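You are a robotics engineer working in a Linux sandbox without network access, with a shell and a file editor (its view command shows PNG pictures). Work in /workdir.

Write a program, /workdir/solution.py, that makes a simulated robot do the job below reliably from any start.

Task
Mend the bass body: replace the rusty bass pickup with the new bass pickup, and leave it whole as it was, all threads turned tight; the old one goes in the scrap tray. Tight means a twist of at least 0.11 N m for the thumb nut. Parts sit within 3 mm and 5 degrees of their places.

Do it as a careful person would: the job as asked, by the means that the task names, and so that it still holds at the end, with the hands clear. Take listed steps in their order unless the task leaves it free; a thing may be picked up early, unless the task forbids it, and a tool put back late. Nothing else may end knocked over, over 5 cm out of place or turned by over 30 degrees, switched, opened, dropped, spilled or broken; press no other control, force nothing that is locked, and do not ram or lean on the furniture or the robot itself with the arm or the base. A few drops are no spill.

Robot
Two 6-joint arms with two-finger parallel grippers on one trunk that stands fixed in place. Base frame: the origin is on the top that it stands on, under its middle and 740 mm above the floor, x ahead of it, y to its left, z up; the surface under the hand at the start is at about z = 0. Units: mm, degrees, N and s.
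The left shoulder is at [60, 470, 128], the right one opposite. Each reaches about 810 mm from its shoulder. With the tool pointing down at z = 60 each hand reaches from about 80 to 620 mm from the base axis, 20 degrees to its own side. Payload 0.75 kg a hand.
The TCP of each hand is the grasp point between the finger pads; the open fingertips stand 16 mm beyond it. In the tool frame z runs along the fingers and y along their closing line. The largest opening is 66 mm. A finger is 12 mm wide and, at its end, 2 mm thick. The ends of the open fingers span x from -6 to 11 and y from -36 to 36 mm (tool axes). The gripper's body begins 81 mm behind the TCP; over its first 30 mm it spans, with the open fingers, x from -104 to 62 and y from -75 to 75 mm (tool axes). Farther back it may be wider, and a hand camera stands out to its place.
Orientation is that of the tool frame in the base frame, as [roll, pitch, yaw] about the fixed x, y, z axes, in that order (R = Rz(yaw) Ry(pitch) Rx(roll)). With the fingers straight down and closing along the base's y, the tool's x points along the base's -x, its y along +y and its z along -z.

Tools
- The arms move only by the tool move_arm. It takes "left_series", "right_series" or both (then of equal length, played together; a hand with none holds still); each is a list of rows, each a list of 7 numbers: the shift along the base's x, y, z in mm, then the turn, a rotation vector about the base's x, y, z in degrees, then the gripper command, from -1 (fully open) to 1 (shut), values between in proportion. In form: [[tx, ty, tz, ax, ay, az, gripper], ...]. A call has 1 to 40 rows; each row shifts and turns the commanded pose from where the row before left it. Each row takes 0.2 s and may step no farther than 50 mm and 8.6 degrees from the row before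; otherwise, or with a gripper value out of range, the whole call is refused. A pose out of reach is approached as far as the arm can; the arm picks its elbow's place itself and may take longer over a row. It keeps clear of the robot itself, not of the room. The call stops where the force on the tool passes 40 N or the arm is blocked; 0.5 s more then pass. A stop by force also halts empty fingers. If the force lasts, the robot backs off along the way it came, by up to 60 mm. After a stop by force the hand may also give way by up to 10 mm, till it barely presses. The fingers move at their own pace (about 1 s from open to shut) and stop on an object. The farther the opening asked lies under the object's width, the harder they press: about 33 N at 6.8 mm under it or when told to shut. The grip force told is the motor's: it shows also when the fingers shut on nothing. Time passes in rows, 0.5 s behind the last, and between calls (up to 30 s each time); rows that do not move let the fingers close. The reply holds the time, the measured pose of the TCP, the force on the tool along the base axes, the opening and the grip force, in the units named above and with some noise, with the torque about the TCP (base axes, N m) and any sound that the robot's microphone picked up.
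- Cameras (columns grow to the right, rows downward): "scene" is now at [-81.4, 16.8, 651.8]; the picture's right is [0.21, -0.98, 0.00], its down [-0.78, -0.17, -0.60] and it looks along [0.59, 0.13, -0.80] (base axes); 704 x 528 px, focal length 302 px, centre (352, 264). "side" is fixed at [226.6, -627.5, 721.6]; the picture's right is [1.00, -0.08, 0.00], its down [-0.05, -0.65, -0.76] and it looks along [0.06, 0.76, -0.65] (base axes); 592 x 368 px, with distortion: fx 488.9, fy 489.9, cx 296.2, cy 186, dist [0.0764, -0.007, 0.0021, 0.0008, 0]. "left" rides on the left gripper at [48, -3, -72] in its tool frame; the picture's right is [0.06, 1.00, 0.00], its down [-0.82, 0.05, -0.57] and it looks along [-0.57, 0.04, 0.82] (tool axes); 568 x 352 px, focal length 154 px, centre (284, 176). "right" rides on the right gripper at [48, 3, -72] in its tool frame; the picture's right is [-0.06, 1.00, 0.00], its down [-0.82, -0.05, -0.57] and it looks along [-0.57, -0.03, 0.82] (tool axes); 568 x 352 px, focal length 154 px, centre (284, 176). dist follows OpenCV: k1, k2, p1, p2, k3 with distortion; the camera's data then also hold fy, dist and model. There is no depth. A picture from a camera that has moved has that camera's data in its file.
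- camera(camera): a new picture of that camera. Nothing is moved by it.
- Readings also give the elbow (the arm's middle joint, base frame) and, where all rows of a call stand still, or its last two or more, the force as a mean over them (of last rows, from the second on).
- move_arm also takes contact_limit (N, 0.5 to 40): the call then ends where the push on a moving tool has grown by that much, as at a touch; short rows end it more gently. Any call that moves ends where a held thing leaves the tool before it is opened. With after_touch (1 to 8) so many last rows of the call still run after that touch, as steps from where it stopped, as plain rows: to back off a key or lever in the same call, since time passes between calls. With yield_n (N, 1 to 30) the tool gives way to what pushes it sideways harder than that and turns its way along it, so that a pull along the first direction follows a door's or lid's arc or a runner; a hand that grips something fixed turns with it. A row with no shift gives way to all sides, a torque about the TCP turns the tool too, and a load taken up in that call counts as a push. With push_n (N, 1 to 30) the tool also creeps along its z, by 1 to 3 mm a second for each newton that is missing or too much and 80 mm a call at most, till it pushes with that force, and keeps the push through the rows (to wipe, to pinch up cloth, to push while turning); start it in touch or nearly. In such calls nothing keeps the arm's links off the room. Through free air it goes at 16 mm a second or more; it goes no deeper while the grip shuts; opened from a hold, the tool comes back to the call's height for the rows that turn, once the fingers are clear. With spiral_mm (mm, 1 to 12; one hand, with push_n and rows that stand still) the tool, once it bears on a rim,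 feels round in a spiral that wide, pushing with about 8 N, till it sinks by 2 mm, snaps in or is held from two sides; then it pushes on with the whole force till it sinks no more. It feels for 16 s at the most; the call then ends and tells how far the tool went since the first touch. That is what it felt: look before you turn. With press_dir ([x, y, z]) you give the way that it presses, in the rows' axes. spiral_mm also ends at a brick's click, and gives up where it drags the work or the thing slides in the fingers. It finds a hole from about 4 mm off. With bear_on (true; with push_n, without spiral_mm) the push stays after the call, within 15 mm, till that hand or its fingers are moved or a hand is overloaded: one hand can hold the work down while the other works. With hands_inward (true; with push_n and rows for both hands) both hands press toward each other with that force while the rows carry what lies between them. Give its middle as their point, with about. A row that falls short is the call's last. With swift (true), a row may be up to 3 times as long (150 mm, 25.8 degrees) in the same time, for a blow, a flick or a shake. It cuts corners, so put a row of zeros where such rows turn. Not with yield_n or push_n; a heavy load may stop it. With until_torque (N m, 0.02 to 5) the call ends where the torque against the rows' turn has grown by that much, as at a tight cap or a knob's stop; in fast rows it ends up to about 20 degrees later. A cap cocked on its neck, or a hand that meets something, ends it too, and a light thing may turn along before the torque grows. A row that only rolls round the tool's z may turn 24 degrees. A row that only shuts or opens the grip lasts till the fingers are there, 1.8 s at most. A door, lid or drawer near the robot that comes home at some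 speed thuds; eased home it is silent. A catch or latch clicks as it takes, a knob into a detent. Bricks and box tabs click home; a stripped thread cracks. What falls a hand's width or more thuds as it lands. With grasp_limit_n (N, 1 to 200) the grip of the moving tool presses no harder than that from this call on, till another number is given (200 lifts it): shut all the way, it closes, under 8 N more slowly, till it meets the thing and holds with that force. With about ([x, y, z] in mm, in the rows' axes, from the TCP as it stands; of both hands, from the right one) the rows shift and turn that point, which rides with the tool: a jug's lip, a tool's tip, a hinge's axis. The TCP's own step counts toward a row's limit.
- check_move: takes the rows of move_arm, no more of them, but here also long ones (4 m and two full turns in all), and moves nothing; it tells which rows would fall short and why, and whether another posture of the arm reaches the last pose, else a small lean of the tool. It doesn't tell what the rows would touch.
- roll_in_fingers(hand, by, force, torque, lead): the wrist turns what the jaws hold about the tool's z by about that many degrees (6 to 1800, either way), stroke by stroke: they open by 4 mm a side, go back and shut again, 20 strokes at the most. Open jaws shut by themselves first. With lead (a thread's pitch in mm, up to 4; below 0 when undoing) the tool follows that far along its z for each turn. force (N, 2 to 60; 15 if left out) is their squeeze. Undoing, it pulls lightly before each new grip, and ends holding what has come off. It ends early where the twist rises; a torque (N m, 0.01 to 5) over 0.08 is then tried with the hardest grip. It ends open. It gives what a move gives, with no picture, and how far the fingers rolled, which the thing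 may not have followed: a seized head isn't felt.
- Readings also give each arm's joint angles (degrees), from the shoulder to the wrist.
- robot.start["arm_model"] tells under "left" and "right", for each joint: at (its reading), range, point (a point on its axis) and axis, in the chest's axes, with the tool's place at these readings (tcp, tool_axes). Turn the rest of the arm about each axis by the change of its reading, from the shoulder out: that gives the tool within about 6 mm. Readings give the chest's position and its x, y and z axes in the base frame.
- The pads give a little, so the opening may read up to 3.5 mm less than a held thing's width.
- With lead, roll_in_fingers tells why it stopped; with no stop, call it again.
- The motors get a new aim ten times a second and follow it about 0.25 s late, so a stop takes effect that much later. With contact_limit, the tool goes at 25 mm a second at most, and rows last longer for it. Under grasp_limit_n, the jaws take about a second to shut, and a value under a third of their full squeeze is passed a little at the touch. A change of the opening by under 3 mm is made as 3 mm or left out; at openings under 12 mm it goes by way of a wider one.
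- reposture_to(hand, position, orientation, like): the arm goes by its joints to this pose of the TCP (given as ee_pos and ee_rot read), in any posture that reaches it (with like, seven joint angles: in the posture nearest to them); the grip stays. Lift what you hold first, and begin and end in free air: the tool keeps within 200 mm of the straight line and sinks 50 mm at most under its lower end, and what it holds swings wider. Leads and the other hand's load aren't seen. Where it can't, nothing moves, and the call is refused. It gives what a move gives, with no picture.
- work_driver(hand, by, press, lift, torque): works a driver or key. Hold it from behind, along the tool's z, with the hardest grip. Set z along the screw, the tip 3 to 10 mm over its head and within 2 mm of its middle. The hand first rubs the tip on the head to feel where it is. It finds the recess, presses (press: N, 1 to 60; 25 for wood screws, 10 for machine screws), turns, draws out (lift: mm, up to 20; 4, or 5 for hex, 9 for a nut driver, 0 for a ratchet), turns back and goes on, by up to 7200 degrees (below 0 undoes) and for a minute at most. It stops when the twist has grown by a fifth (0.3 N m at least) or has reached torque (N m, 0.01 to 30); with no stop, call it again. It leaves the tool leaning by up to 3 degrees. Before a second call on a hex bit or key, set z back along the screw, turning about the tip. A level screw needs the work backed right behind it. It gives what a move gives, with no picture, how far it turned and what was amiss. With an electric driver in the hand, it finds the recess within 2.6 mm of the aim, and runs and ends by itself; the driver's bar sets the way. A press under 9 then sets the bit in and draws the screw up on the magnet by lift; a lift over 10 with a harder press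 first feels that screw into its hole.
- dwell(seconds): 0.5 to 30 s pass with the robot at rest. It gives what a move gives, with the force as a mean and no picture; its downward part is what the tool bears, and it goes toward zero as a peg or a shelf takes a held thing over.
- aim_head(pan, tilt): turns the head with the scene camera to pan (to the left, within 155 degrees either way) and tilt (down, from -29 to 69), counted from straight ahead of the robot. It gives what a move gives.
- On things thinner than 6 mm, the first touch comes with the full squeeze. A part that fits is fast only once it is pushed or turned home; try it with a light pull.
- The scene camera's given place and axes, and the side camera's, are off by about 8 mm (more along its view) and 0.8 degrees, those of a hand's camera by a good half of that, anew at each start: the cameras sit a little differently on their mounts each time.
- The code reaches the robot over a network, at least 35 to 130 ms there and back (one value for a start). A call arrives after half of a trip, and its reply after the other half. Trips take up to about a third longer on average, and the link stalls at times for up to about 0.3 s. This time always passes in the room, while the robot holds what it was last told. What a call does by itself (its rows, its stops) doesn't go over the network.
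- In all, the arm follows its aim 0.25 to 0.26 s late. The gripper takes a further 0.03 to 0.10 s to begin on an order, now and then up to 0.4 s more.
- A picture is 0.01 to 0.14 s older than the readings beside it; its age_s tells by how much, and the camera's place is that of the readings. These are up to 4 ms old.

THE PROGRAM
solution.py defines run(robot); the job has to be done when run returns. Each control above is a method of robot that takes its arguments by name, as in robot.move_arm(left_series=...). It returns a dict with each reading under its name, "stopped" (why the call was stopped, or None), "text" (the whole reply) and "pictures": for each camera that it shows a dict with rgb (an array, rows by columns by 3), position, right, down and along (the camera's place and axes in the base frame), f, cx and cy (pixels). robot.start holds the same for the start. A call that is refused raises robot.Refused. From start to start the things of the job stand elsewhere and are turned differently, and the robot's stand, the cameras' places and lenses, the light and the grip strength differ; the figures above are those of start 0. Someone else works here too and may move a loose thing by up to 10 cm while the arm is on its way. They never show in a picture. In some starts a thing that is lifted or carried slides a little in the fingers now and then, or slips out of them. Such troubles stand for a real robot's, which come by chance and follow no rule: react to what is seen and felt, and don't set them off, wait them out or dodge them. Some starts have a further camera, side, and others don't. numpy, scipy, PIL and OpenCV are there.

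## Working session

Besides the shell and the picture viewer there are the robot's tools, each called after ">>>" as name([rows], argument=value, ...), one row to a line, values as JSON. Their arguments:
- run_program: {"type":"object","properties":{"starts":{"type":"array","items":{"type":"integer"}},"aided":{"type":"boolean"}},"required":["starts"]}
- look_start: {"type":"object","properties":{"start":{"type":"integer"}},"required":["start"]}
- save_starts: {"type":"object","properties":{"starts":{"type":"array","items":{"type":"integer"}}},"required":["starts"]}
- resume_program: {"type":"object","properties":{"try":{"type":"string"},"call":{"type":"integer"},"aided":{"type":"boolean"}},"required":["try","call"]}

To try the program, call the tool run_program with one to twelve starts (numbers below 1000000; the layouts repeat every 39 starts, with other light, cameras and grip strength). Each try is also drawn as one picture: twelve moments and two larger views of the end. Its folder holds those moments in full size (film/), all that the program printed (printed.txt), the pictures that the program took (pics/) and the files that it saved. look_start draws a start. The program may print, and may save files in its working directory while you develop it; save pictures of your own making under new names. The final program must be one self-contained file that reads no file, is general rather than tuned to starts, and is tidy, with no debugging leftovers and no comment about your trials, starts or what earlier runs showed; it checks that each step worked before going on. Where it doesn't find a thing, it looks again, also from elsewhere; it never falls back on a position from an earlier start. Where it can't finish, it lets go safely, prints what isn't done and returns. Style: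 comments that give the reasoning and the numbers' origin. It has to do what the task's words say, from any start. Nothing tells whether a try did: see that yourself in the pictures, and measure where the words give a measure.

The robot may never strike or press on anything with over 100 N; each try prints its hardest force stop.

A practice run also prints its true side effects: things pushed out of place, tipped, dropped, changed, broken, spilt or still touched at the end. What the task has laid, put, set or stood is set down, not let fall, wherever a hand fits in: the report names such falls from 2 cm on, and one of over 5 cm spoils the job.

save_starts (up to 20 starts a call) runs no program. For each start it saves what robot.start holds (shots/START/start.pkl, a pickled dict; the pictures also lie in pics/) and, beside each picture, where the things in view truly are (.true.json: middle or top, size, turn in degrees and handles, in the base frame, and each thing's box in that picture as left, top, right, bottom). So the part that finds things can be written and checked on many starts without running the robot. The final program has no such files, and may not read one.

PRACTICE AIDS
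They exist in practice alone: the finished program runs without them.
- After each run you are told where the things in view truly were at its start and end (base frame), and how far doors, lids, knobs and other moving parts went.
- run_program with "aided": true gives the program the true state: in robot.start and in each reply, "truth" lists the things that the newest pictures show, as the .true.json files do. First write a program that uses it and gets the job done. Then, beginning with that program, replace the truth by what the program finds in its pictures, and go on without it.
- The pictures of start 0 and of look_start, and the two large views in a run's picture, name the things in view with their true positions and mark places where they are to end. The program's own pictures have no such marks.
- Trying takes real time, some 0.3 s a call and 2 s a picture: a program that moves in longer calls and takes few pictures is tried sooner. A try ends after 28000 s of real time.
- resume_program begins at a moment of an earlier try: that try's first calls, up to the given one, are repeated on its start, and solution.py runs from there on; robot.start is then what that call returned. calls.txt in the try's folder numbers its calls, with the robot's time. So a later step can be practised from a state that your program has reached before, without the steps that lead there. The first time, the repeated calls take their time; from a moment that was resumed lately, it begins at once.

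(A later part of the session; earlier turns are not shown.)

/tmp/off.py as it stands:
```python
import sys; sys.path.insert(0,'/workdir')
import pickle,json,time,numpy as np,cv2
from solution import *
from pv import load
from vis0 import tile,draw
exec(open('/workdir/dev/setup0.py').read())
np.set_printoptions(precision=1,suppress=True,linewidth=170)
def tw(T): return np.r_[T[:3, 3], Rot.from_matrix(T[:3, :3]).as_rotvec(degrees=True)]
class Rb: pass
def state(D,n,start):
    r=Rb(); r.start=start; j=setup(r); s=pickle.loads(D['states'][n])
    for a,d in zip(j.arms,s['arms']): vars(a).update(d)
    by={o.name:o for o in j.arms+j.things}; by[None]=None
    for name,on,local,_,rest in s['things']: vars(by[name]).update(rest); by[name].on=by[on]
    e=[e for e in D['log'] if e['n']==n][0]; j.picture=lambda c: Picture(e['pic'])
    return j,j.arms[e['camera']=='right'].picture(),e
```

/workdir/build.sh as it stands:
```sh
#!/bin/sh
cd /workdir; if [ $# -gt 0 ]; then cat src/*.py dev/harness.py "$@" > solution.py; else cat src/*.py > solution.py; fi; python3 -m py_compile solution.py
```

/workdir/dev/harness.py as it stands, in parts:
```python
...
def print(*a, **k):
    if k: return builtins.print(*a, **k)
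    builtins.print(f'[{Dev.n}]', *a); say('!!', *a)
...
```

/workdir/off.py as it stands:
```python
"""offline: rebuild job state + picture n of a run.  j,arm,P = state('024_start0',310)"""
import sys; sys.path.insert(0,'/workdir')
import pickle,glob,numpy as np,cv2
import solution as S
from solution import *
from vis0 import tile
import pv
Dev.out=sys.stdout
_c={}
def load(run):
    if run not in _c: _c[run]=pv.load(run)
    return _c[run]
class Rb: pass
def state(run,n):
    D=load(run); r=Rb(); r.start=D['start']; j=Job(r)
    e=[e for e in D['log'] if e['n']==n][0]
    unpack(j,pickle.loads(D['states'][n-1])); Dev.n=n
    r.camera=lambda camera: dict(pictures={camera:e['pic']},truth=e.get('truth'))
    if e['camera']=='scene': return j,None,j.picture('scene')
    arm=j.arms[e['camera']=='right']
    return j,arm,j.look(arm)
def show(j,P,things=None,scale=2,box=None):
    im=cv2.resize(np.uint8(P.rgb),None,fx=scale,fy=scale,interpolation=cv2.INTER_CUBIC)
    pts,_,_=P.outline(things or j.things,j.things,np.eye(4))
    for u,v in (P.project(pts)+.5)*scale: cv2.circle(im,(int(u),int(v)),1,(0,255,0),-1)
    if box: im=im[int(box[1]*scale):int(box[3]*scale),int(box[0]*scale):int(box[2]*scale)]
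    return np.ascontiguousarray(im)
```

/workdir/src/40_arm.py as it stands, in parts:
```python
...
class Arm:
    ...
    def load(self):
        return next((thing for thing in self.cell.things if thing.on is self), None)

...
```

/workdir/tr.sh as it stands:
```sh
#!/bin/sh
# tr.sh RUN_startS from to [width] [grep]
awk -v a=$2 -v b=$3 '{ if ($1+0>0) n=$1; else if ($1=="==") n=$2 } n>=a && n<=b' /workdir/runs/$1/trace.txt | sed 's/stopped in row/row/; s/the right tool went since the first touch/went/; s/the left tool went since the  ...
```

View /workdir/v/a.png

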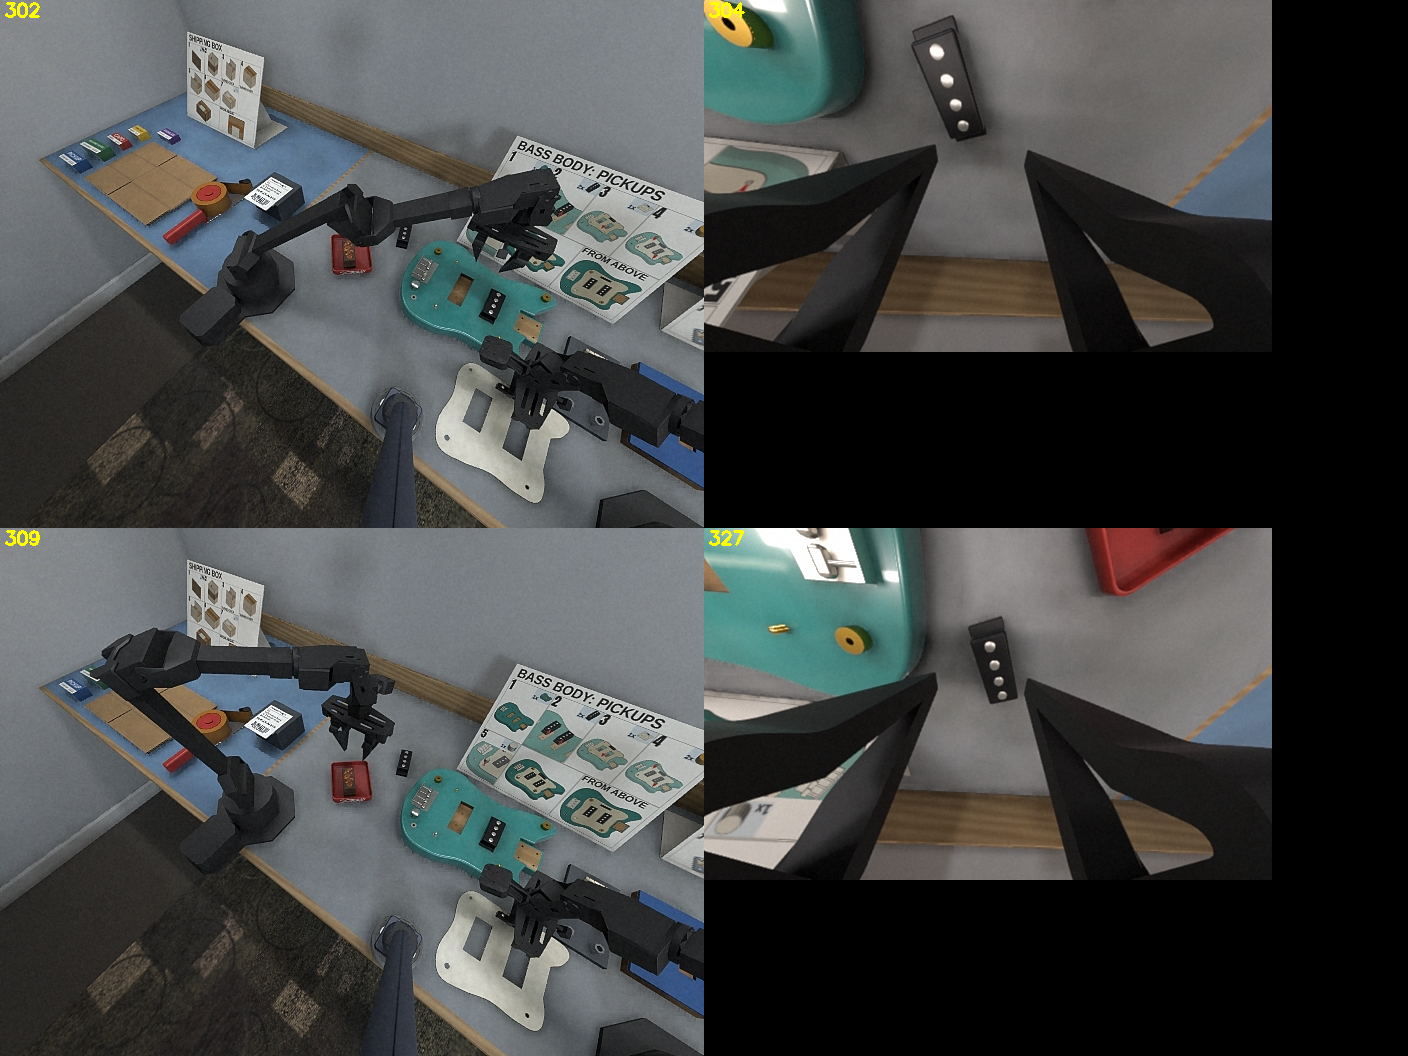

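```bash
cd /workdir; for d in runs/0{24,27,28,31,33,34,36,37,38,39}_start*; do [ -f $d/trace.txt ] || continue; awk -v d=$(basename $d) '/^!! DROP/{skip=1} /^[0-9]+ [LR] /{last=$0} /slipped out/{ if(!skip) print d, substr(last,1,95), "|", substr($0,8,14); skip=0}' $d/trace.txt; done; cat tb.py
```

```text
024_start0 306 L bring.go *[-185.3 311.4 69.6|0.2 -0.4 -111.3] F[0 1 -1] M0.01 g0.0 stopped in row 17 (lef | rusty pickup s
031_start10 643 L tighten.roll *[78.4 84.4 42.7|-1.1 1.3 -162.8] F[9 -8 1] M-0.06 g10.2  | thumb nut slip
033_start23 316 L rise_to.go *[-125.3 285.1 36.5|-1.1 -0.2 14.1] F[-1 1 -0] M0.0 g0.0 stopped in row 9 (lef | new pickup sli
034_start26 318 L rise_to.go *[-0.3 41.1 57.5|0.3 -0.7 0.2] F[1 -0 -0] M0.02 g0.0 stopped in row 10 (left h | rusty pickup s
036_start35 275 L bring.go *[35.8 149.0 90.9|-0.4 0.0 -18.2] F[-1 2 -1] M0.0 g0.0 stopped in row 11 (left h | rusty pickup s
036_start37 328 L rise_to.go *[38.2 420.2 86.5|1.3 0.0 -101.6] F[-1 -1 -0] M0.02 g0.0 stopped in row 21 (le | new pickup sli
037_start25 262 R rise_to.go *[0.8 -1.4 66.1|0.4 0.3 0.0] F[-1 -2 0] M-0.01 g0.0 stopped in row 7 (right ha | pickguard slip
038_start5 351 R bring.go *[-121.1 -2.9 89.2|-5.3 -0.3 -0.7] F[1 0 0] M0.02 g0.0 stopped in row 5 (right h | pickguard slip
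039_start2 261 R rise_to.go *[-1.7 0.5 63.6|0.2 0.4 -0.1] F[0 -0 -2] M0.02 g0.0 stopped in row 8 (right ha | pickguard slip
039_start7 312 L rise_to.go *[0.5 39.2 80.1|0.4 -0.2 -0.4] F[2 -3 1] M-0.01 g0.0 stopped in row 14 (left h | rusty pickup s
import pickle,sys,glob
D=pickle.load(open(glob.glob(f'/workdir/runs/{sys.argv[1]}*')[0]+'/log.pkl','rb')); name=sys.argv[2] if len(sys.argv)>2 else 'bass body'
last=None
for e in D['log']:
    tr=e.get('truth') if e['control']=='camera' else e['r'].get('truth')
    k=sorted((tuple(int(v) for v in t['centre']),int(t['yaw']),int(t['tilt'])) for t in tr or [] if t['name']==name)
    if k and k!=last: print(e['n'],*k,end='; '); last=k
print()
```

```bash
cd /workdir; cat > /tmp/t.py <<'E'
import pickle,glob
for run,n,name in (('024_start0',306,'rusty bass pickup'),('033_start23',316,'bass pickup'),('034_start26',318,'rusty bass pickup'),('036_start35',275,'rusty bass pickup'),('036_start37',328,'bass pickup'),('039_start7',312,'rusty bass pickup')):
    D=pickle.load(open(f'runs/{run}/log.pkl','rb')); out=[]
    for e in D['log']:
        if n<e['n']<n+12 and e['control']=='camera':
            k=sorted((tuple(int(v) for v in t['centre']),int(t['yaw']),int(t['tilt'])) for t in e['truth'] or [] if t['name']==name and t['centre'][1]>-40)
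            if k: out.append((e['n'],k))
    print(run,out[:1])
E
python3 /tmp/t.py; grep -E '^[0-9]+ +look' runs/039_start12/trace.txt | awk '$1>326 && $1<352 {printf $1" "}'; echo;  grep -E '^[0-9]+ +look' runs/039_start1/trace.txt | awk '$1>328 && $1<340 {printf $1" "}'; echo; grep -E '^[0-9]+ +look' runs/039_start7/trace.txt | awk '$1>349 && $1<360 {printf $1" "}'
```

```text
329 334 339 341 343 345 347 
331 339 
352 357 Traceback (most recent call last):
  File "/tmp/t.py", line 3, in <module>
    D=pickle.load(open(f'runs/{run}/log.pkl','rb')); out=[]
                  ~~~~^^^^^^^^^^^^^^^^^^^^^^^^^^^^
FileNotFoundError: [Errno 2] No such file or directory: 'runs/024_start0/log.pkl'
```

```bash
cd /workdir; sed -i "s/('024_start0',306,'rusty bass pickup'),//; s/^    D=pickle/    if not glob.glob(f'runs\/{run}\/log.pkl'): continue\n    D=pickle/" /tmp/t.py; python3 /tmp/t.py; python3 /tmp/t7.py "[('039_start12',329),('039_start12',345),('039_start1',331),('039_start7',352)]"; cat /tmp/t7.py
```

```text
033_start23 [(320, [((207, 255, 14), 106, 0)])]
034_start26 [(322, [((334, 8, 47), -90, 22)])]
036_start35 [(278, [((362, 86, 60), -104, 13)])]
036_start37 [(331, [((400, 393, 14), -48, 0)])]
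039_start7 [(315, [((334, 9, 42), -90, 0)])]
import sys; sys.path.insert(0,'/workdir')
from off import *
ims=[]
for run,n in eval(sys.argv[1]):
    D=load(run); c=[e for e in D['log'] if e['control']=='camera' and e['n']>=n][0]
    im=np.ascontiguousarray(c['pic']['rgb'][:352,:568]); cv2.putText(im,f"{run[-2:]} {c['n']}",(4,16),0,.6,(255,255,0),2); ims.append(im)
tile(ims,3,'v/a.png')
```

View /workdir/v/a.png

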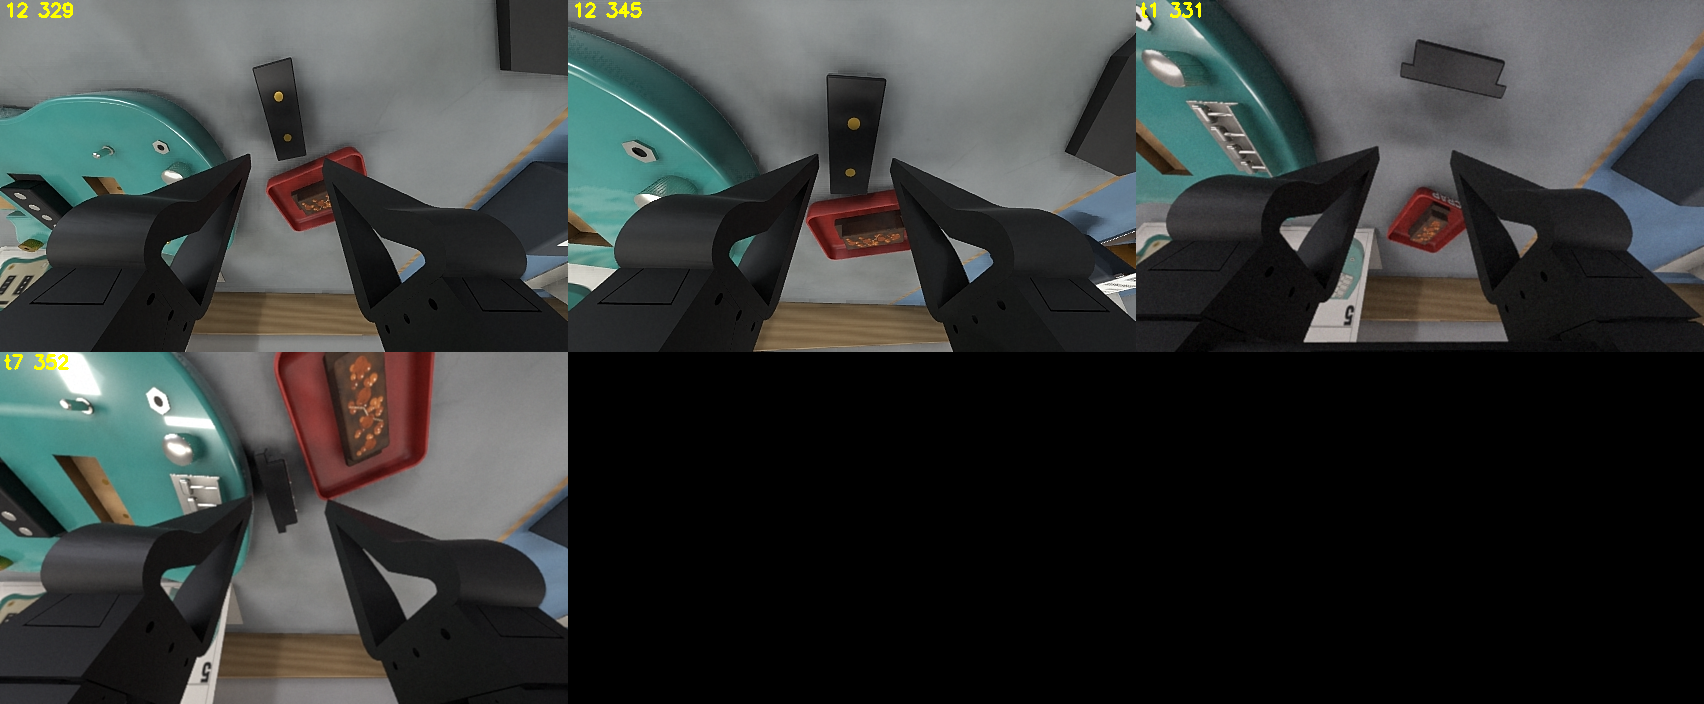

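```bash
cd /workdir; ./tr.sh 039_start2 318 352 150 | grep -vE "look \[" | head -50; python3 tb.py 039_start2 "rusty bass pickup" | tr ';' '\n' | sed -n '4,16p' | tr '\n' ';'; echo; python3 tb.py 039_start2 "scrap tray" | cut -c1-500;  ./tr.sh 039_start2 815 827 170 | grep -vE "look \["
```

```text
318   refit rusty pickup [-0.8 3.2 0.0] 
319 L descend.go [-168.9 148.4 16.6|0.0 -0.3 -91.1] F[-0 1 1] g49.0 
320   refit rusty pickup [1.2 -32.8 0.0] 
321 L take.settle [-168.2 117.3 13.3|-0.1 -0.1 -91.1] F[-1 5 2] g49.0 
322 L take.settle [-167.3 115.2 16.1|-0.1 -0.1 -90.8] F[-1 2 -2] g49.0 
323 L take.jaws [-166.2 115.3 16.3|-0.1 0.0 -90.4] F[-0 1 -0] g26.5 
324 L rise_to.go *[-165.1 116.3 85.5|0.0 -0.2 -90.7] F[-1 -1 -4] g26.5 
325 L bring.go *[-196.3 312.1 89.8|-0.2 0.5 -82.6] F[2 -3 -1] g26.5 
326   refit scrap tray [0.2 0.7 -0.1 0.2 0.0 0.1] 38/54 
327 L lower.go *[-196.1 314.1 15.0|-0.4 2.2 -82.4] F[0 -2 6] g26.2 
328 L touch_down.dip *[-196.8 318.4 7.7|0.0 0.8 -82.7] F[-1 4 17] g26.2 
329 L let_go.jaws [-197.7 320.2 20.8|0.2 -0.1 -82.3] F[0 0 2] g49.2 
330 L rise_to.go [-197.1 321.3 45.3|0.1 0.1 -82.3] F[0 0 -3] g49.2 
331 L rise_to.go [-196.1 321.9 87.3|0.1 0.3 -82.5] F[-0 1 -2] g49.2 
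332 L travel.go [-181.6 315.7 93.2|0.1 -0.9 -1.2] F[-2 2 -2] g49.2 
333   cand scrap tray [130 286 0 7]
333   refit scrap tray [-2.4 -0.7 1.9 0.1 0.0 -0.4] 55/69 
333   refit scrap tray [] 31/65 FAILED
333   refit scrap tray [-1.6 4.1 -0.4 0.0 0.4 -1.0] 55/69 
333   cand rusty pickup
333   refit rusty pickup [] FAILED
!! the rusty pickup isn't in the scrap tray; trying again
334 L back_off.jaws [-181.4 315.5 93.3|0.1 -1.1 -1.0] F[-1 2 -1] g59.2 
335 L travel.go [-182.5 321.1 97.8|-0.3 0.4 -0.5] F[1 -4 1] g49.2 
336   cand rusty pickup
336   refit rusty pickup [] FAILED
337 L travel.go [19.1 21.2 139.0|-1.9 3.1 -0.2] F[2 -4 2] g49.2 
338 R places_to_look.overview *[-227.8 -137.6 -0.9|0.2 0.4 -0.5] F[0 1 6] g11.2 
339   cand rusty pickup [-43 371 0 90] [-45 115 0 90] [-45 181 0 90] [-43 317 0 90]
340 L travel.go [-74.0 314.1 179.7|-0.4 0.2 -0.9] F[3 -2 1] g49.2 
341 R places_to_look.overview *[-227.9 -137.4 -1.0|0.2 0.4 -0.5] F[-0 1 5] g11.2 
342   cand rusty pickup [-45 373 0 90] [-45 111 0 90] [-45 183 0 90] [-45 275 0 90]
343 L travel.go [-151.2 353.5 98.7|0.3 -0.4 -0.8] F[1 -2 1] g49.2 
344   cand rusty pickup [123 319 4 98]
344   refit rusty pickup [5.2 -30.8 -4.0] 
344   refit rusty pickup [-0.8 15.2 -3.6 0.1 -0.4 0.4] 
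345 L travel.go [-198.5 323.7 83.1|0.5 -0.6 -83.6] F[0 1 1] g49.2 
346   refit rusty pickup [-0.8 15.2 0.0] 
347 L descend.go [-197.9 338.5 36.0|0.2 -0.3 -83.2] F[0 -1 1] g49.2 
348   refit rusty pickup [-2.8 11.2 0.0] 
349 L descend.go [-198.9 348.9 35.3|1.2 -2.7 -83.2] F[-0 -1 1] g49.2 
350   refit rusty pickup [-0.8 3.2 0.0] 
351 L descend.go [-200.1 352.0 37.3|0.9 -2.1 -83.6] F[1 -2 -1] g49.2 
352   refit rusty pickup [] FAILED
!! the rusty pickup is no longer where it was seen; trying again
 189 ((334, 10, 42), -89, 0); 215 ((334, 9, 42), -89, 0); 303 ((332, 9, 95), -89, 1); 304 ((332, 9, 97), -89, 1); 306 ((164, 107, 17), 2, 90); 323 ((166, 107, 17), -94, 90); 324 ((166, 107, 103), 132, 90); 325 ((127, 302, 107), -74, 90); 327 ((128, 306, 36), 96, 91); 328 ((127, 309, 32), 97, 90); 814 ((129, 309, 32), 97, 90); 815 ((130, 305, 118), 97, 90); 816 ((132, 277, 116), 97, 90);
815 L rise_to.go *[-195.7 349.7 85.3|-0.1 0.6 -83.4] F[1 -0 -4] g26.5 
816 L bring.go *[-195.0 322.1 83.8|0.3 -0.9 -83.8] F[-0 2 -1] g26.5 
817   refit scrap tray [0.5 -0.1 0.2 -0.1 0.0 -0.1] 45/49 
818 L lower.go *[-194.5 319.8 13.5|-0.6 2.3 -84.1] F[-1 -0 1] g26.5 
819 L touch_down.dip *[-196.4 324.7 5.5|-0.1 0.4 -84.0] F[0 1 -1] g26.5 
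820 L touch_down.dip *[-196.9 325.8 3.7|0.0 -0.1 -84.0] F[-0 -0 -1] g26.5 
821 L touch_down.dip *[-197.6 327.7 1.5|0.3 -0.6 -84.1] F[0 0 0] g26.5 
822 L touch_down.dip *[-197.8 328.2 -0.2|0.5 -1.1 -84.0] F[-0 1 4] g26.5 
823 L touch_down.dip *[-198.2 329.3 -2.1|0.5 -1.6 -83.8] F[0 -1 3] g26.2 
824 L touch_down.dip *[-198.1 329.8 -2.8|0.7 -1.7 -83.8] F[-0 0 4] g26.2 
825 L touch_down.dip *[-198.6 331.1 -5.0|0.7 -2.4 -83.7] F[-1 0 5] g26.2 
826 L touch_down.dip *[-198.6 332.3 -7.0|0.9 -3.0 -83.8] F[-0 1 4] g26.2 
827 L touch_down.dip *[-199.3 334.1 -9.3|1.3 -3.7 -84.0] F[0 0 4] g26.2 
!! the left hand finds no ground; trying againTraceback (most recent call last):
  File "/workdir/tb.py", line 6, in <module>
    k=sorted((tuple(int(v) for v in t['centre']),int(t['yaw']),int(t['tilt'])) for t in tr or [] if t['name']==name)
  File "/workdir/tb.py", line 6, in <genexpr>
    k=sorted((tuple(int(v) for v in t['centre']),int(t['yaw']),int(t['tilt'])) for t in tr or [] if t['name']==name)
                                    ~^^^^^^^^^^
KeyError: 'centre'
```

```bash
cd /workdir
./build.sh; cp -r src old/src_f; cp solution.py old/solution_f.py; grep -c "Dev\." solution.py
```

```text
0
```

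>>> run_program(starts=[39,40,41,42,43,44,45,46,47,48])

```text
start 39: the program ran to its end; ended at 1161 s after 589 calls; force stops 0; side effects: none; picture: runs/040_start39/film.png
truly, at the start (base frame, mm): bass pickguard middle [326.0, -40.0, 49.0], turned -90.0 degrees; bass pickup middle [335.0, -70.0, 42.0], turned -90.0 degrees; bass pickup middle [438.0, 366.0, 14.0], turned -31.0 degrees; thumb nut middle [403.0, 51.0, 48.0], turned -90.0 degrees; thumb nut middle [263.0, -107.0, 48.0], turned -90.0 degrees; volume knob middle [253.0, 43.0, 53.0], turned -90.0 degrees; rusty bass pickup middle [335.0, 10.0, 42.0], turned -90.0 degrees; scrap tray top [145.0, 277.0, 4.0], turned 159.0 degrees; bass body middle [336.0, -23.0, 27.0], turned -90.0 degrees; scrap tray middle [145.0, 277.0, 12.0], turned 159.0 degrees; bushing nut middle [275.0, -275.0, 20.0], turned -90.0 degrees; string retainer middle [321.0, -275.0, 14.0], turned 180.0 degrees; bushing nut middle [225.0, -275.0, 20.0], turned -90.0 degrees; bass body leaflet middle [617.0, -46.0, 139.0], turned -85.0 degrees; parts board middle [295.0, -305.0, 10.0], turned -90.0 degrees; string nut middle [365.0, -305.0, 18.0], turned 0.0 degrees
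truly, at the end (base frame, mm): bass pickguard middle [323.0, -41.0, 49.0], turned -89.0 degrees; bass pickup middle [332.0, -72.0, 42.0], turned -89.0 degrees; bass pickup middle [330.0, 8.0, 42.0], turned -89.0 degrees; thumb nut middle [397.0, 51.0, 48.0], turned -59.0 degrees; thumb nut middle [261.0, -111.0, 48.0], turned -35.0 degrees; volume knob middle [247.0, 39.0, 53.0], turned -88.0 degrees; rusty bass pickup middle [145.0, 281.0, 18.0], turned 159.0 degrees; scrap tray top [145.0, 277.0, 4.0], turned 159.0 degrees; bushing nut middle [275.0, -275.0, 20.0], turned -90.0 degrees; bushing nut middle [225.0, -275.0, 20.0], turned -90.0 degrees; bushing nut middle [275.0, -330.0, 20.0], turned -90.0 degrees; bushing nut middle [225.0, -330.0, 20.0], turned -90.0 degrees; string retainer middle [321.0, -275.0, 14.0], turned 180.0 degrees; parts board middle [295.0, -305.0, 10.0], turned -90.0 degrees; truss rod cover middle [321.0, -329.0, 17.0], turned -90.0 degrees; string nut middle [365.0, -305.0, 18.0], turned 0.0 degrees
thumb nut tightened with 0.27 N m
thumb nut tightened with 0.27 N m
The bass has its new pickup and is whole again.

start 40: the program ran to its end; ended at 1062 s after 581 calls; force stops 0; side effects: none; picture: runs/040_start40/film.png
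truly, at the start (base frame, mm): bass pickguard middle [326.0, -40.0, 49.0], turned -90.0 degrees; bass pickup middle [335.0, -70.0, 42.0], turned -90.0 degrees; bass pickup middle [257.0, 386.0, 14.0], turned 162.0 degrees; thumb nut middle [403.0, 51.0, 48.0], turned -90.0 degrees; thumb nut middle [263.0, -107.0, 48.0], turned -90.0 degrees; volume knob middle [253.0, 43.0, 53.0], turned -90.0 degrees; rusty bass pickup middle [335.0, 10.0, 42.0], turned -90.0 degrees; scrap tray top [488.0, 313.0, 4.0], turned -117.0 degrees; bass body middle [336.0, -23.0, 27.0], turned -90.0 degrees; bushing nut middle [275.0, -275.0, 20.0], turned -90.0 degrees; string retainer middle [321.0, -275.0, 14.0], turned 180.0 degrees; bushing nut middle [225.0, -275.0, 20.0], turned -90.0 degrees; scrap tray middle [488.0, 313.0, 12.0], turned -117.0 degrees; bass body leaflet middle [607.0, 2.0, 139.0], turned -89.0 degrees; parts board middle [295.0, -305.0, 10.0], turned -90.0 degrees; string nut middle [365.0, -305.0, 18.0], turned 0.0 degrees
truly, at the end (base frame, mm): bass pickguard middle [323.0, -40.0, 49.0], turned -89.0 degrees; bass pickup middle [333.0, -70.0, 42.0], turned -89.0 degrees; bass pickup middle [332.0, 10.0, 42.0], turned -89.0 degrees; thumb nut middle [399.0, 52.0, 48.0], turned -53.0 degrees; thumb nut middle [261.0, -108.0, 48.0], turned -41.0 degrees; volume knob middle [249.0, 42.0, 53.0], turned -89.0 degrees; rusty bass pickup middle [484.0, 314.0, 18.0], turned -117.0 degrees; scrap tray top [488.0, 313.0, 4.0], turned -117.0 degrees; bushing nut middle [275.0, -275.0, 20.0], turned -90.0 degrees; bushing nut middle [225.0, -275.0, 20.0], turned -90.0 degrees; bushing nut middle [275.0, -330.0, 20.0], turned -90.0 degrees; bushing nut middle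 [225.0, -330.0, 20.0], turned -90.0 degrees; string retainer middle [321.0, -275.0, 14.0], turned 180.0 degrees; parts board middle [295.0, -305.0, 10.0], turned -90.0 degrees; truss rod cover middle [321.0, -329.0, 17.0], turned -90.0 degrees; string nut middle [365.0, -305.0, 18.0], turned 0.0 degrees
thumb nut tightened with 0.28 N m
thumb nut tightened with 0.26 N m
The bass has its new pickup and is whole again.

start 41: the program ran to its end; ended at 1174 s after 607 calls; force stops 0; side effects: none; picture: runs/040_start41/film.png
truly, at the start (base frame, mm): bass pickguard middle [326.0, -40.0, 49.0], turned -90.0 degrees; bass pickup middle [335.0, -70.0, 42.0], turned -90.0 degrees; bass pickup middle [293.0, 237.0, 14.0], turned 143.0 degrees; thumb nut middle [403.0, 51.0, 48.0], turned -90.0 degrees; thumb nut middle [263.0, -107.0, 48.0], turned -90.0 degrees; volume knob middle [253.0, 43.0, 53.0], turned -90.0 degrees; rusty bass pickup middle [335.0, 10.0, 42.0], turned -90.0 degrees; scrap tray top [131.0, 279.0, 4.0], turned 8.0 degrees; bass body middle [336.0, -22.0, 27.0], turned -90.0 degrees; bushing nut middle [275.0, -275.0, 20.0], turned -90.0 degrees; bushing nut middle [225.0, -275.0, 20.0], turned -90.0 degrees; string retainer middle [321.0, -275.0, 14.0], turned -180.0 degrees; parts board middle [295.0, -305.0, 10.0], turned -90.0 degrees; shipping label middle [280.0, 620.0, 75.0], turned -90.0 degrees; string nut middle [365.0, -305.0, 18.0], turned 0.0 degrees; bushing nut middle [275.0, -330.0, 20.0], turned -90.0 degrees
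truly, at the end (base frame, mm): bass pickguard middle [325.0, -38.0, 49.0], turned -89.0 degrees; bass pickup middle [335.0, -69.0, 42.0], turned -89.0 degrees; bass pickup middle [332.0, 11.0, 42.0], turned -89.0 degrees; thumb nut middle [400.0, 53.0, 48.0], turned -74.0 degrees; thumb nut middle [263.0, -108.0, 48.0], turned -34.0 degrees; volume knob middle [250.0, 42.0, 53.0], turned -92.0 degrees; rusty bass pickup middle [129.0, 287.0, 18.0], turned -172.0 degrees; scrap tray top [131.0, 279.0, 4.0], turned 8.0 degrees; bushing nut middle [275.0, -275.0, 20.0], turned -90.0 degrees; bushing nut middle [225.0, -275.0, 20.0], turned -90.0 degrees; bushing nut middle [275.0, -330.0, 20.0], turned -90.0 degrees; bushing nut middle [225.0, -330.0, 20.0], turned -90.0 degrees; string retainer middle [321.0, -275.0, 14.0], turned -180.0 degrees; parts board middle [295.0, -305.0, 10.0], turned -90.0 degrees; truss rod cover middle [321.0, -328.0, 17.0], turned -90.0 degrees; string nut middle [365.0, -305.0, 18.0], turned 0.0 degrees
thumb nut tightened with 0.27 N m
thumb nut tightened with 0.24 N m
The bass has its new pickup and is whole again.

start 42: the program ran to its end; ended at 1214 s after 657 calls; force stops 0; side effects: none; picture: runs/040_start42/film.png
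truly, at the start (base frame, mm): bass pickguard middle [326.0, -40.0, 49.0], turned -90.0 degrees; bass pickup middle [335.0, -70.0, 42.0], turned -90.0 degrees; bass pickup middle [223.0, 424.0, 14.0], turned 162.0 degrees; thumb nut middle [403.0, 51.0, 48.0], turned -90.0 degrees; thumb nut middle [263.0, -107.0, 48.0], turned -90.0 degrees; volume knob middle [253.0, 43.0, 53.0], turned -90.0 degrees; rusty bass pickup middle [335.0, 10.0, 42.0], turned -90.0 degrees; scrap tray top [355.0, 260.0, 4.0], turned -101.0 degrees; bass body middle [336.0, -22.0, 27.0], turned -90.0 degrees; scrap tray middle [355.0, 260.0, 12.0], turned -101.0 degrees; bushing nut middle [275.0, -275.0, 20.0], turned -90.0 degrees; string retainer middle [321.0, -275.0, 14.0], turned -180.0 degrees; bushing nut middle [225.0, -275.0, 20.0], turned -90.0 degrees; bass body leaflet middle [606.0, -59.0, 139.0], turned -99.0 degrees; parts board middle [295.0, -305.0, 10.0], turned -90.0 degrees; string nut middle [365.0, -305.0, 18.0], turned 0.0 degrees
truly, at the end (base frame, mm): bass pickguard middle [324.0, -38.0, 49.0], turned -90.0 degrees; bass pickup middle [333.0, -70.0, 42.0], turned -90.0 degrees; bass pickup middle [332.0, 10.0, 42.0], turned -90.0 degrees; thumb nut middle [400.0, 52.0, 48.0], turned -57.0 degrees; thumb nut middle [262.0, -107.0, 48.0], turned -39.0 degrees; volume knob middle [251.0, 42.0, 53.0], turned -90.0 degrees; rusty bass pickup middle [352.0, 261.0, 18.0], turned -101.0 degrees; scrap tray top [355.0, 260.0, 4.0], turned -101.0 degrees; bushing nut middle [275.0, -275.0, 20.0], turned -90.0 degrees; bushing nut middle [225.0, -275.0, 20.0], turned -90.0 degrees; bushing nut middle [275.0, -330.0, 20.0], turned -90.0 degrees; bushing nut middle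 [225.0, -330.0, 20.0], turned -90.0 degrees; string retainer middle [321.0, -275.0, 14.0], turned -180.0 degrees; parts board middle [295.0, -305.0, 10.0], turned -90.0 degrees; truss rod cover middle [321.0, -328.0, 17.0], turned -90.0 degrees; string nut middle [365.0, -305.0, 18.0], turned 0.0 degrees
the new pickup doesn't sit in its place; trying again
thumb nut tightened with 0.29 N m
the thumb nut didn't go in; trying again
thumb nut tightened with 0.27 N m
The bass has its new pickup and is whole again.

start 43: the program ran to its end; ended at 1214 s after 614 calls; force stops 0; side effects: none; picture: runs/040_start43/film.png
truly, at the start (base frame, mm): bass pickguard middle [326.0, -40.0, 49.0], turned -90.0 degrees; bass pickup middle [335.0, -70.0, 42.0], turned -90.0 degrees; bass pickup middle [162.0, 300.0, 14.0], turned 73.0 degrees; thumb nut middle [403.0, 51.0, 48.0], turned -90.0 degrees; thumb nut middle [263.0, -107.0, 48.0], turned -90.0 degrees; volume knob middle [253.0, 43.0, 53.0], turned -90.0 degrees; rusty bass pickup middle [335.0, 10.0, 42.0], turned -90.0 degrees; scrap tray top [340.0, 282.0, 4.0], turned -14.0 degrees; bass body middle [336.0, -23.0, 27.0], turned -90.0 degrees; scrap tray middle [340.0, 282.0, 12.0], turned -14.0 degrees; bass body leaflet middle [611.0, -18.0, 139.0], turned -84.0 degrees; string retainer middle [321.0, -275.0, 14.0], turned 180.0 degrees; bushing nut middle [275.0, -275.0, 20.0], turned -90.0 degrees; bushing nut middle [225.0, -275.0, 20.0], turned -90.0 degrees; string nut middle [365.0, -305.0, 18.0], turned 0.0 degrees; shipping label middle [280.0, 620.0, 75.0], turned -90.0 degrees
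truly, at the end (base frame, mm): bass pickguard middle [326.0, -39.0, 49.0], turned -90.0 degrees; bass pickup middle [335.0, -71.0, 42.0], turned -90.0 degrees; bass pickup middle [334.0, 9.0, 42.0], turned 90.0 degrees; thumb nut middle [402.0, 51.0, 48.0], turned -55.0 degrees; thumb nut middle [263.0, -108.0, 48.0], turned -35.0 degrees; volume knob middle [252.0, 42.0, 53.0], turned -91.0 degrees; rusty bass pickup middle [338.0, 286.0, 18.0], turned 166.0 degrees; scrap tray top [340.0, 282.0, 4.0], turned -14.0 degrees; bushing nut middle [275.0, -275.0, 20.0], turned -90.0 degrees; bushing nut middle [225.0, -275.0, 20.0], turned -90.0 degrees; bushing nut middle [275.0, -330.0, 20.0], turned -90.0 degrees; bushing nut middle [225.0, -330.0, 20.0], turned -90.0 degrees; string retainer middle [321.0, -275.0, 14.0], turned 180.0 degrees; truss rod cover middle [321.0, -329.0, 17.0], turned -90.0 degrees; parts board middle [295.0, -305.0, 10.0], turned -90.0 degrees; string nut middle [365.0, -305.0, 18.0], turned 0.0 degrees
thumb nut tightened with 0.28 N m
thumb nut tightened with 0.24 N m
The bass has its new pickup and is whole again.

start 44: the program ran to its end; ended at 1138 s after 607 calls; force stops 0; side effects: none; picture: runs/040_start44/film.png
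truly, at the start (base frame, mm): bass pickguard middle [326.0, -40.0, 49.0], turned -90.0 degrees; bass pickup middle [335.0, -70.0, 42.0], turned -90.0 degrees; bass pickup middle [228.0, 304.0, 14.0], turned -163.0 degrees; thumb nut middle [403.0, 51.0, 48.0], turned -90.0 degrees; thumb nut middle [263.0, -107.0, 48.0], turned -90.0 degrees; volume knob middle [253.0, 43.0, 53.0], turned -90.0 degrees; rusty bass pickup middle [335.0, 10.0, 42.0], turned -90.0 degrees; scrap tray top [404.0, 305.0, 4.0], turned -127.0 degrees; bass body middle [336.0, -23.0, 27.0], turned -90.0 degrees; scrap tray middle [404.0, 305.0, 12.0], turned -127.0 degrees; string retainer middle [321.0, -275.0, 14.0], turned 180.0 degrees; bushing nut middle [275.0, -275.0, 20.0], turned -90.0 degrees; bass body leaflet middle [616.0, 72.0, 139.0], turned -91.0 degrees; bushing nut middle [225.0, -275.0, 20.0], turned -90.0 degrees; string nut middle [365.0, -305.0, 18.0], turned 0.0 degrees; parts board middle [295.0, -305.0, 10.0], turned -90.0 degrees
truly, at the end (base frame, mm): bass pickguard middle [324.0, -42.0, 49.0], turned -90.0 degrees; bass pickup middle [334.0, -73.0, 42.0], turned -90.0 degrees; bass pickup middle [333.0, 7.0, 42.0], turned -90.0 degrees; thumb nut middle [401.0, 49.0, 48.0], turned -56.0 degrees; thumb nut middle [262.0, -110.0, 48.0], turned -40.0 degrees; volume knob middle [251.0, 40.0, 53.0], turned -92.0 degrees; rusty bass pickup middle [402.0, 309.0, 18.0], turned -127.0 degrees; scrap tray top [404.0, 305.0, 4.0], turned -127.0 degrees; bushing nut middle [225.0, -275.0, 20.0], turned -90.0 degrees; bushing nut middle [275.0, -275.0, 20.0], turned -90.0 degrees; bushing nut middle [225.0, -330.0, 20.0], turned -90.0 degrees; bushing nut middle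 [275.0, -330.0, 20.0], turned -90.0 degrees; string retainer middle [321.0, -275.0, 14.0], turned 180.0 degrees; parts board middle [295.0, -305.0, 10.0], turned -90.0 degrees; truss rod cover middle [321.0, -329.0, 17.0], turned -90.0 degrees; string nut middle [365.0, -305.0, 18.0], turned 0.0 degrees
thumb nut tightened with 0.28 N m
thumb nut tightened with 0.27 N m
The bass has its new pickup and is whole again.

start 45: the program ran to its end; ended at 1107 s after 575 calls; force stops 0; side effects: none; picture: runs/040_start45/film.png
truly, at the start (base frame, mm): bass pickguard middle [326.0, -40.0, 49.0], turned -90.0 degrees; bass pickup middle [335.0, -70.0, 42.0], turned -90.0 degrees; bass pickup middle [406.0, 273.0, 14.0], turned -111.0 degrees; thumb nut middle [403.0, 51.0, 48.0], turned -90.0 degrees; thumb nut middle [263.0, -107.0, 48.0], turned -90.0 degrees; volume knob middle [253.0, 43.0, 53.0], turned -90.0 degrees; rusty bass pickup middle [335.0, 10.0, 42.0], turned -90.0 degrees; scrap tray top [188.0, 317.0, 4.0], turned 138.0 degrees; bass body middle [336.0, -23.0, 27.0], turned -90.0 degrees; scrap tray middle [188.0, 317.0, 12.0], turned 138.0 degrees; bushing nut middle [275.0, -275.0, 20.0], turned -90.0 degrees; bushing nut middle [225.0, -275.0, 20.0], turned -90.0 degrees; string retainer middle [321.0, -275.0, 14.0], turned 180.0 degrees; bass body leaflet middle [589.0, 20.0, 139.0], turned -87.0 degrees; parts board middle [295.0, -305.0, 10.0], turned -90.0 degrees; string nut middle [365.0, -305.0, 18.0], turned 0.0 degrees
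truly, at the end (base frame, mm): bass pickguard middle [326.0, -41.0, 49.0], turned -90.0 degrees; bass pickup middle [335.0, -70.0, 42.0], turned -90.0 degrees; bass pickup middle [334.0, 10.0, 42.0], turned -90.0 degrees; thumb nut middle [402.0, 51.0, 48.0], turned -30.0 degrees; thumb nut middle [263.0, -108.0, 48.0], turned -27.0 degrees; volume knob middle [252.0, 42.0, 53.0], turned -90.0 degrees; rusty bass pickup middle [183.0, 324.0, 18.0], turned 137.0 degrees; scrap tray top [188.0, 317.0, 4.0], turned 138.0 degrees; bushing nut middle [225.0, -275.0, 20.0], turned -90.0 degrees; bushing nut middle [275.0, -275.0, 20.0], turned -90.0 degrees; bushing nut middle [225.0, -330.0, 20.0], turned -90.0 degrees; bushing nut middle [275.0, -330.0, 20.0], turned -90.0 degrees; string retainer middle [321.0, -275.0, 14.0], turned 180.0 degrees; parts board middle [295.0, -305.0, 10.0], turned -90.0 degrees; truss rod cover middle [321.0, -329.0, 17.0], turned -90.0 degrees; scrap tray middle [188.0, 317.0, 12.0], turned 138.0 degrees
thumb nut tightened with 0.24 N m
thumb nut tightened with 0.26 N m
The bass has its new pickup and is whole again.

start 46: the program ran to its end; ended at 1161 s after 621 calls; force stops 0; side effects: none; picture: runs/040_start46/film.png
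truly, at the start (base frame, mm): bass pickguard middle [326.0, -40.0, 49.0], turned -90.0 degrees; bass pickup middle [335.0, -70.0, 42.0], turned -90.0 degrees; bass pickup middle [219.0, 382.0, 14.0], turned -68.0 degrees; thumb nut middle [403.0, 51.0, 48.0], turned -90.0 degrees; thumb nut middle [263.0, -107.0, 48.0], turned -90.0 degrees; volume knob middle [253.0, 43.0, 53.0], turned -90.0 degrees; rusty bass pickup middle [335.0, 10.0, 42.0], turned -90.0 degrees; scrap tray top [246.0, 251.0, 4.0], turned -62.0 degrees; bass body middle [336.0, -23.0, 27.0], turned -90.0 degrees; scrap tray middle [246.0, 251.0, 12.0], turned -62.0 degrees; bass body leaflet middle [603.0, -102.0, 139.0], turned -88.0 degrees; string retainer middle [321.0, -275.0, 14.0], turned 180.0 degrees; bushing nut middle [275.0, -275.0, 20.0], turned -90.0 degrees; bushing nut middle [225.0, -275.0, 20.0], turned -90.0 degrees; string nut middle [365.0, -305.0, 18.0], turned 0.0 degrees; parts board middle [295.0, -305.0, 10.0], turned -90.0 degrees
truly, at the end (base frame, mm): bass pickguard middle [319.0, -45.0, 49.0], turned -89.0 degrees; bass pickup middle [330.0, -74.0, 42.0], turned -88.0 degrees; bass pickup middle [328.0, 6.0, 42.0], turned -88.0 degrees; thumb nut middle [395.0, 49.0, 48.0], turned -37.0 degrees; thumb nut middle [259.0, -113.0, 48.0], turned -37.0 degrees; volume knob middle [245.0, 37.0, 53.0], turned -89.0 degrees; rusty bass pickup middle [243.0, 254.0, 18.0], turned -62.0 degrees; scrap tray top [246.0, 251.0, 4.0], turned -62.0 degrees; bushing nut middle [275.0, -275.0, 20.0], turned -90.0 degrees; bushing nut middle [225.0, -275.0, 20.0], turned -90.0 degrees; bushing nut middle [275.0, -330.0, 20.0], turned -90.0 degrees; bushing nut middle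 [225.0, -330.0, 20.0], turned -90.0 degrees; string retainer middle [321.0, -275.0, 14.0], turned 180.0 degrees; truss rod cover middle [321.0, -329.0, 17.0], turned -90.0 degrees; parts board middle [295.0, -305.0, 10.0], turned -90.0 degrees; scrap tray middle [246.0, 251.0, 12.0], turned -62.0 degrees
the new pickup doesn't sit in its place; trying again
thumb nut tightened with 0.24 N m
thumb nut tightened with 0.27 N m
The bass has its new pickup and is whole again.

start 47: the program ran to its end; ended at 1118 s after 610 calls; force stops 0; side effects: none; picture: runs/040_start47/film.png
truly, at the start (base frame, mm): bass pickguard middle [326.0, -40.0, 49.0], turned -90.0 degrees; bass pickup middle [335.0, -70.0, 42.0], turned -90.0 degrees; bass pickup middle [200.0, 219.0, 14.0], turned -176.0 degrees; thumb nut middle [403.0, 51.0, 48.0], turned -90.0 degrees; thumb nut middle [263.0, -107.0, 48.0], turned -90.0 degrees; volume knob middle [253.0, 43.0, 53.0], turned -90.0 degrees; rusty bass pickup middle [335.0, 10.0, 42.0], turned -90.0 degrees; scrap tray top [329.0, 302.0, 4.0], turned 79.0 degrees; bass body middle [336.0, -23.0, 27.0], turned -90.0 degrees; scrap tray middle [329.0, 302.0, 12.0], turned 79.0 degrees; string retainer middle [321.0, -275.0, 14.0], turned 180.0 degrees; bass body leaflet middle [605.0, -64.0, 139.0], turned -82.0 degrees; bushing nut middle [275.0, -275.0, 20.0], turned -90.0 degrees; bushing nut middle [225.0, -275.0, 20.0], turned -90.0 degrees; string nut middle [365.0, -305.0, 18.0], turned 0.0 degrees; parts board middle [295.0, -305.0, 10.0], turned -90.0 degrees
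truly, at the end (base frame, mm): bass pickguard middle [323.0, -42.0, 49.0], turned -89.0 degrees; bass pickup middle [334.0, -71.0, 42.0], turned -89.0 degrees; bass pickup middle [332.0, 9.0, 42.0], turned -89.0 degrees; thumb nut middle [399.0, 51.0, 48.0], turned -58.0 degrees; thumb nut middle [262.0, -110.0, 48.0], turned -34.0 degrees; volume knob middle [249.0, 40.0, 53.0], turned -89.0 degrees; rusty bass pickup middle [323.0, 307.0, 18.0], turned -101.0 degrees; scrap tray top [329.0, 302.0, 4.0], turned 79.0 degrees; bushing nut middle [275.0, -275.0, 20.0], turned -90.0 degrees; bushing nut middle [225.0, -275.0, 20.0], turned -90.0 degrees; bushing nut middle [275.0, -330.0, 20.0], turned -90.0 degrees; bushing nut middle [225.0, -330.0, 20.0], turned -90.0 degrees; string retainer middle [321.0, -275.0, 14.0], turned 180.0 degrees; parts board middle [295.0, -305.0, 10.0], turned -90.0 degrees; truss rod cover middle [321.0, -329.0, 17.0], turned -90.0 degrees; scrap tray middle [329.0, 302.0, 12.0], turned 79.0 degrees
thumb nut tightened with 0.24 N m
thumb nut tightened with 0.27 N m
The bass has its new pickup and is whole again.

start 48: the program ran to its end; ended at 1273 s after 666 calls; force stops 0; side effects: none; picture: runs/040_start48/film.png
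truly, at the start (base frame, mm): bass pickguard middle [326.0, -40.0, 49.0], turned -90.0 degrees; bass pickup middle [335.0, -70.0, 42.0], turned -90.0 degrees; bass pickup middle [510.0, 256.0, 14.0], turned -66.0 degrees; thumb nut middle [403.0, 51.0, 48.0], turned -90.0 degrees; thumb nut middle [263.0, -107.0, 48.0], turned -90.0 degrees; volume knob middle [253.0, 43.0, 53.0], turned -90.0 degrees; rusty bass pickup middle [335.0, 10.0, 42.0], turned -90.0 degrees; scrap tray top [214.0, 296.0, 4.0], turned 141.0 degrees; bass body middle [336.0, -23.0, 27.0], turned -90.0 degrees; bushing nut middle [275.0, -275.0, 20.0], turned -90.0 degrees; scrap tray middle [214.0, 296.0, 12.0], turned 141.0 degrees; string retainer middle [321.0, -275.0, 14.0], turned 180.0 degrees; bushing nut middle [225.0, -275.0, 20.0], turned -90.0 degrees; parts board middle [295.0, -305.0, 10.0], turned -90.0 degrees; string nut middle [365.0, -305.0, 18.0], turned 0.0 degrees; bass body leaflet middle [588.0, -136.0, 139.0], turned -87.0 degrees
truly, at the end (base frame, mm): bass pickguard middle [324.0, -45.0, 49.0], turned -91.0 degrees; bass pickup middle [334.0, -75.0, 42.0], turned -91.0 degrees; bass pickup middle [334.0, 5.0, 42.0], turned 89.0 degrees; thumb nut middle [402.0, 46.0, 48.0], turned -45.0 degrees; thumb nut middle [262.0, -111.0, 48.0], turned -41.0 degrees; volume knob middle [252.0, 39.0, 53.0], turned -91.0 degrees; rusty bass pickup middle [213.0, 301.0, 18.0], turned 141.0 degrees; scrap tray top [214.0, 296.0, 4.0], turned 141.0 degrees; bushing nut middle [275.0, -275.0, 20.0], turned -90.0 degrees; bushing nut middle [225.0, -275.0, 20.0], turned -90.0 degrees; bushing nut middle [275.0, -330.0, 20.0], turned -90.0 degrees; bushing nut middle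 [225.0, -330.0, 20.0], turned -90.0 degrees; string retainer middle [321.0, -275.0, 14.0], turned 180.0 degrees; truss rod cover middle [321.0, -329.0, 17.0], turned -90.0 degrees; scrap tray middle [214.0, 296.0, 12.0], turned 141.0 degrees; parts board middle [295.0, -305.0, 10.0], turned -90.0 degrees
the new pickup didn't go in; trying again
the new pickup didn't go in; trying again
thumb nut tightened with 0.25 N m
thumb nut tightened with 0.26 N m
The bass has its new pickup and is whole again.
```

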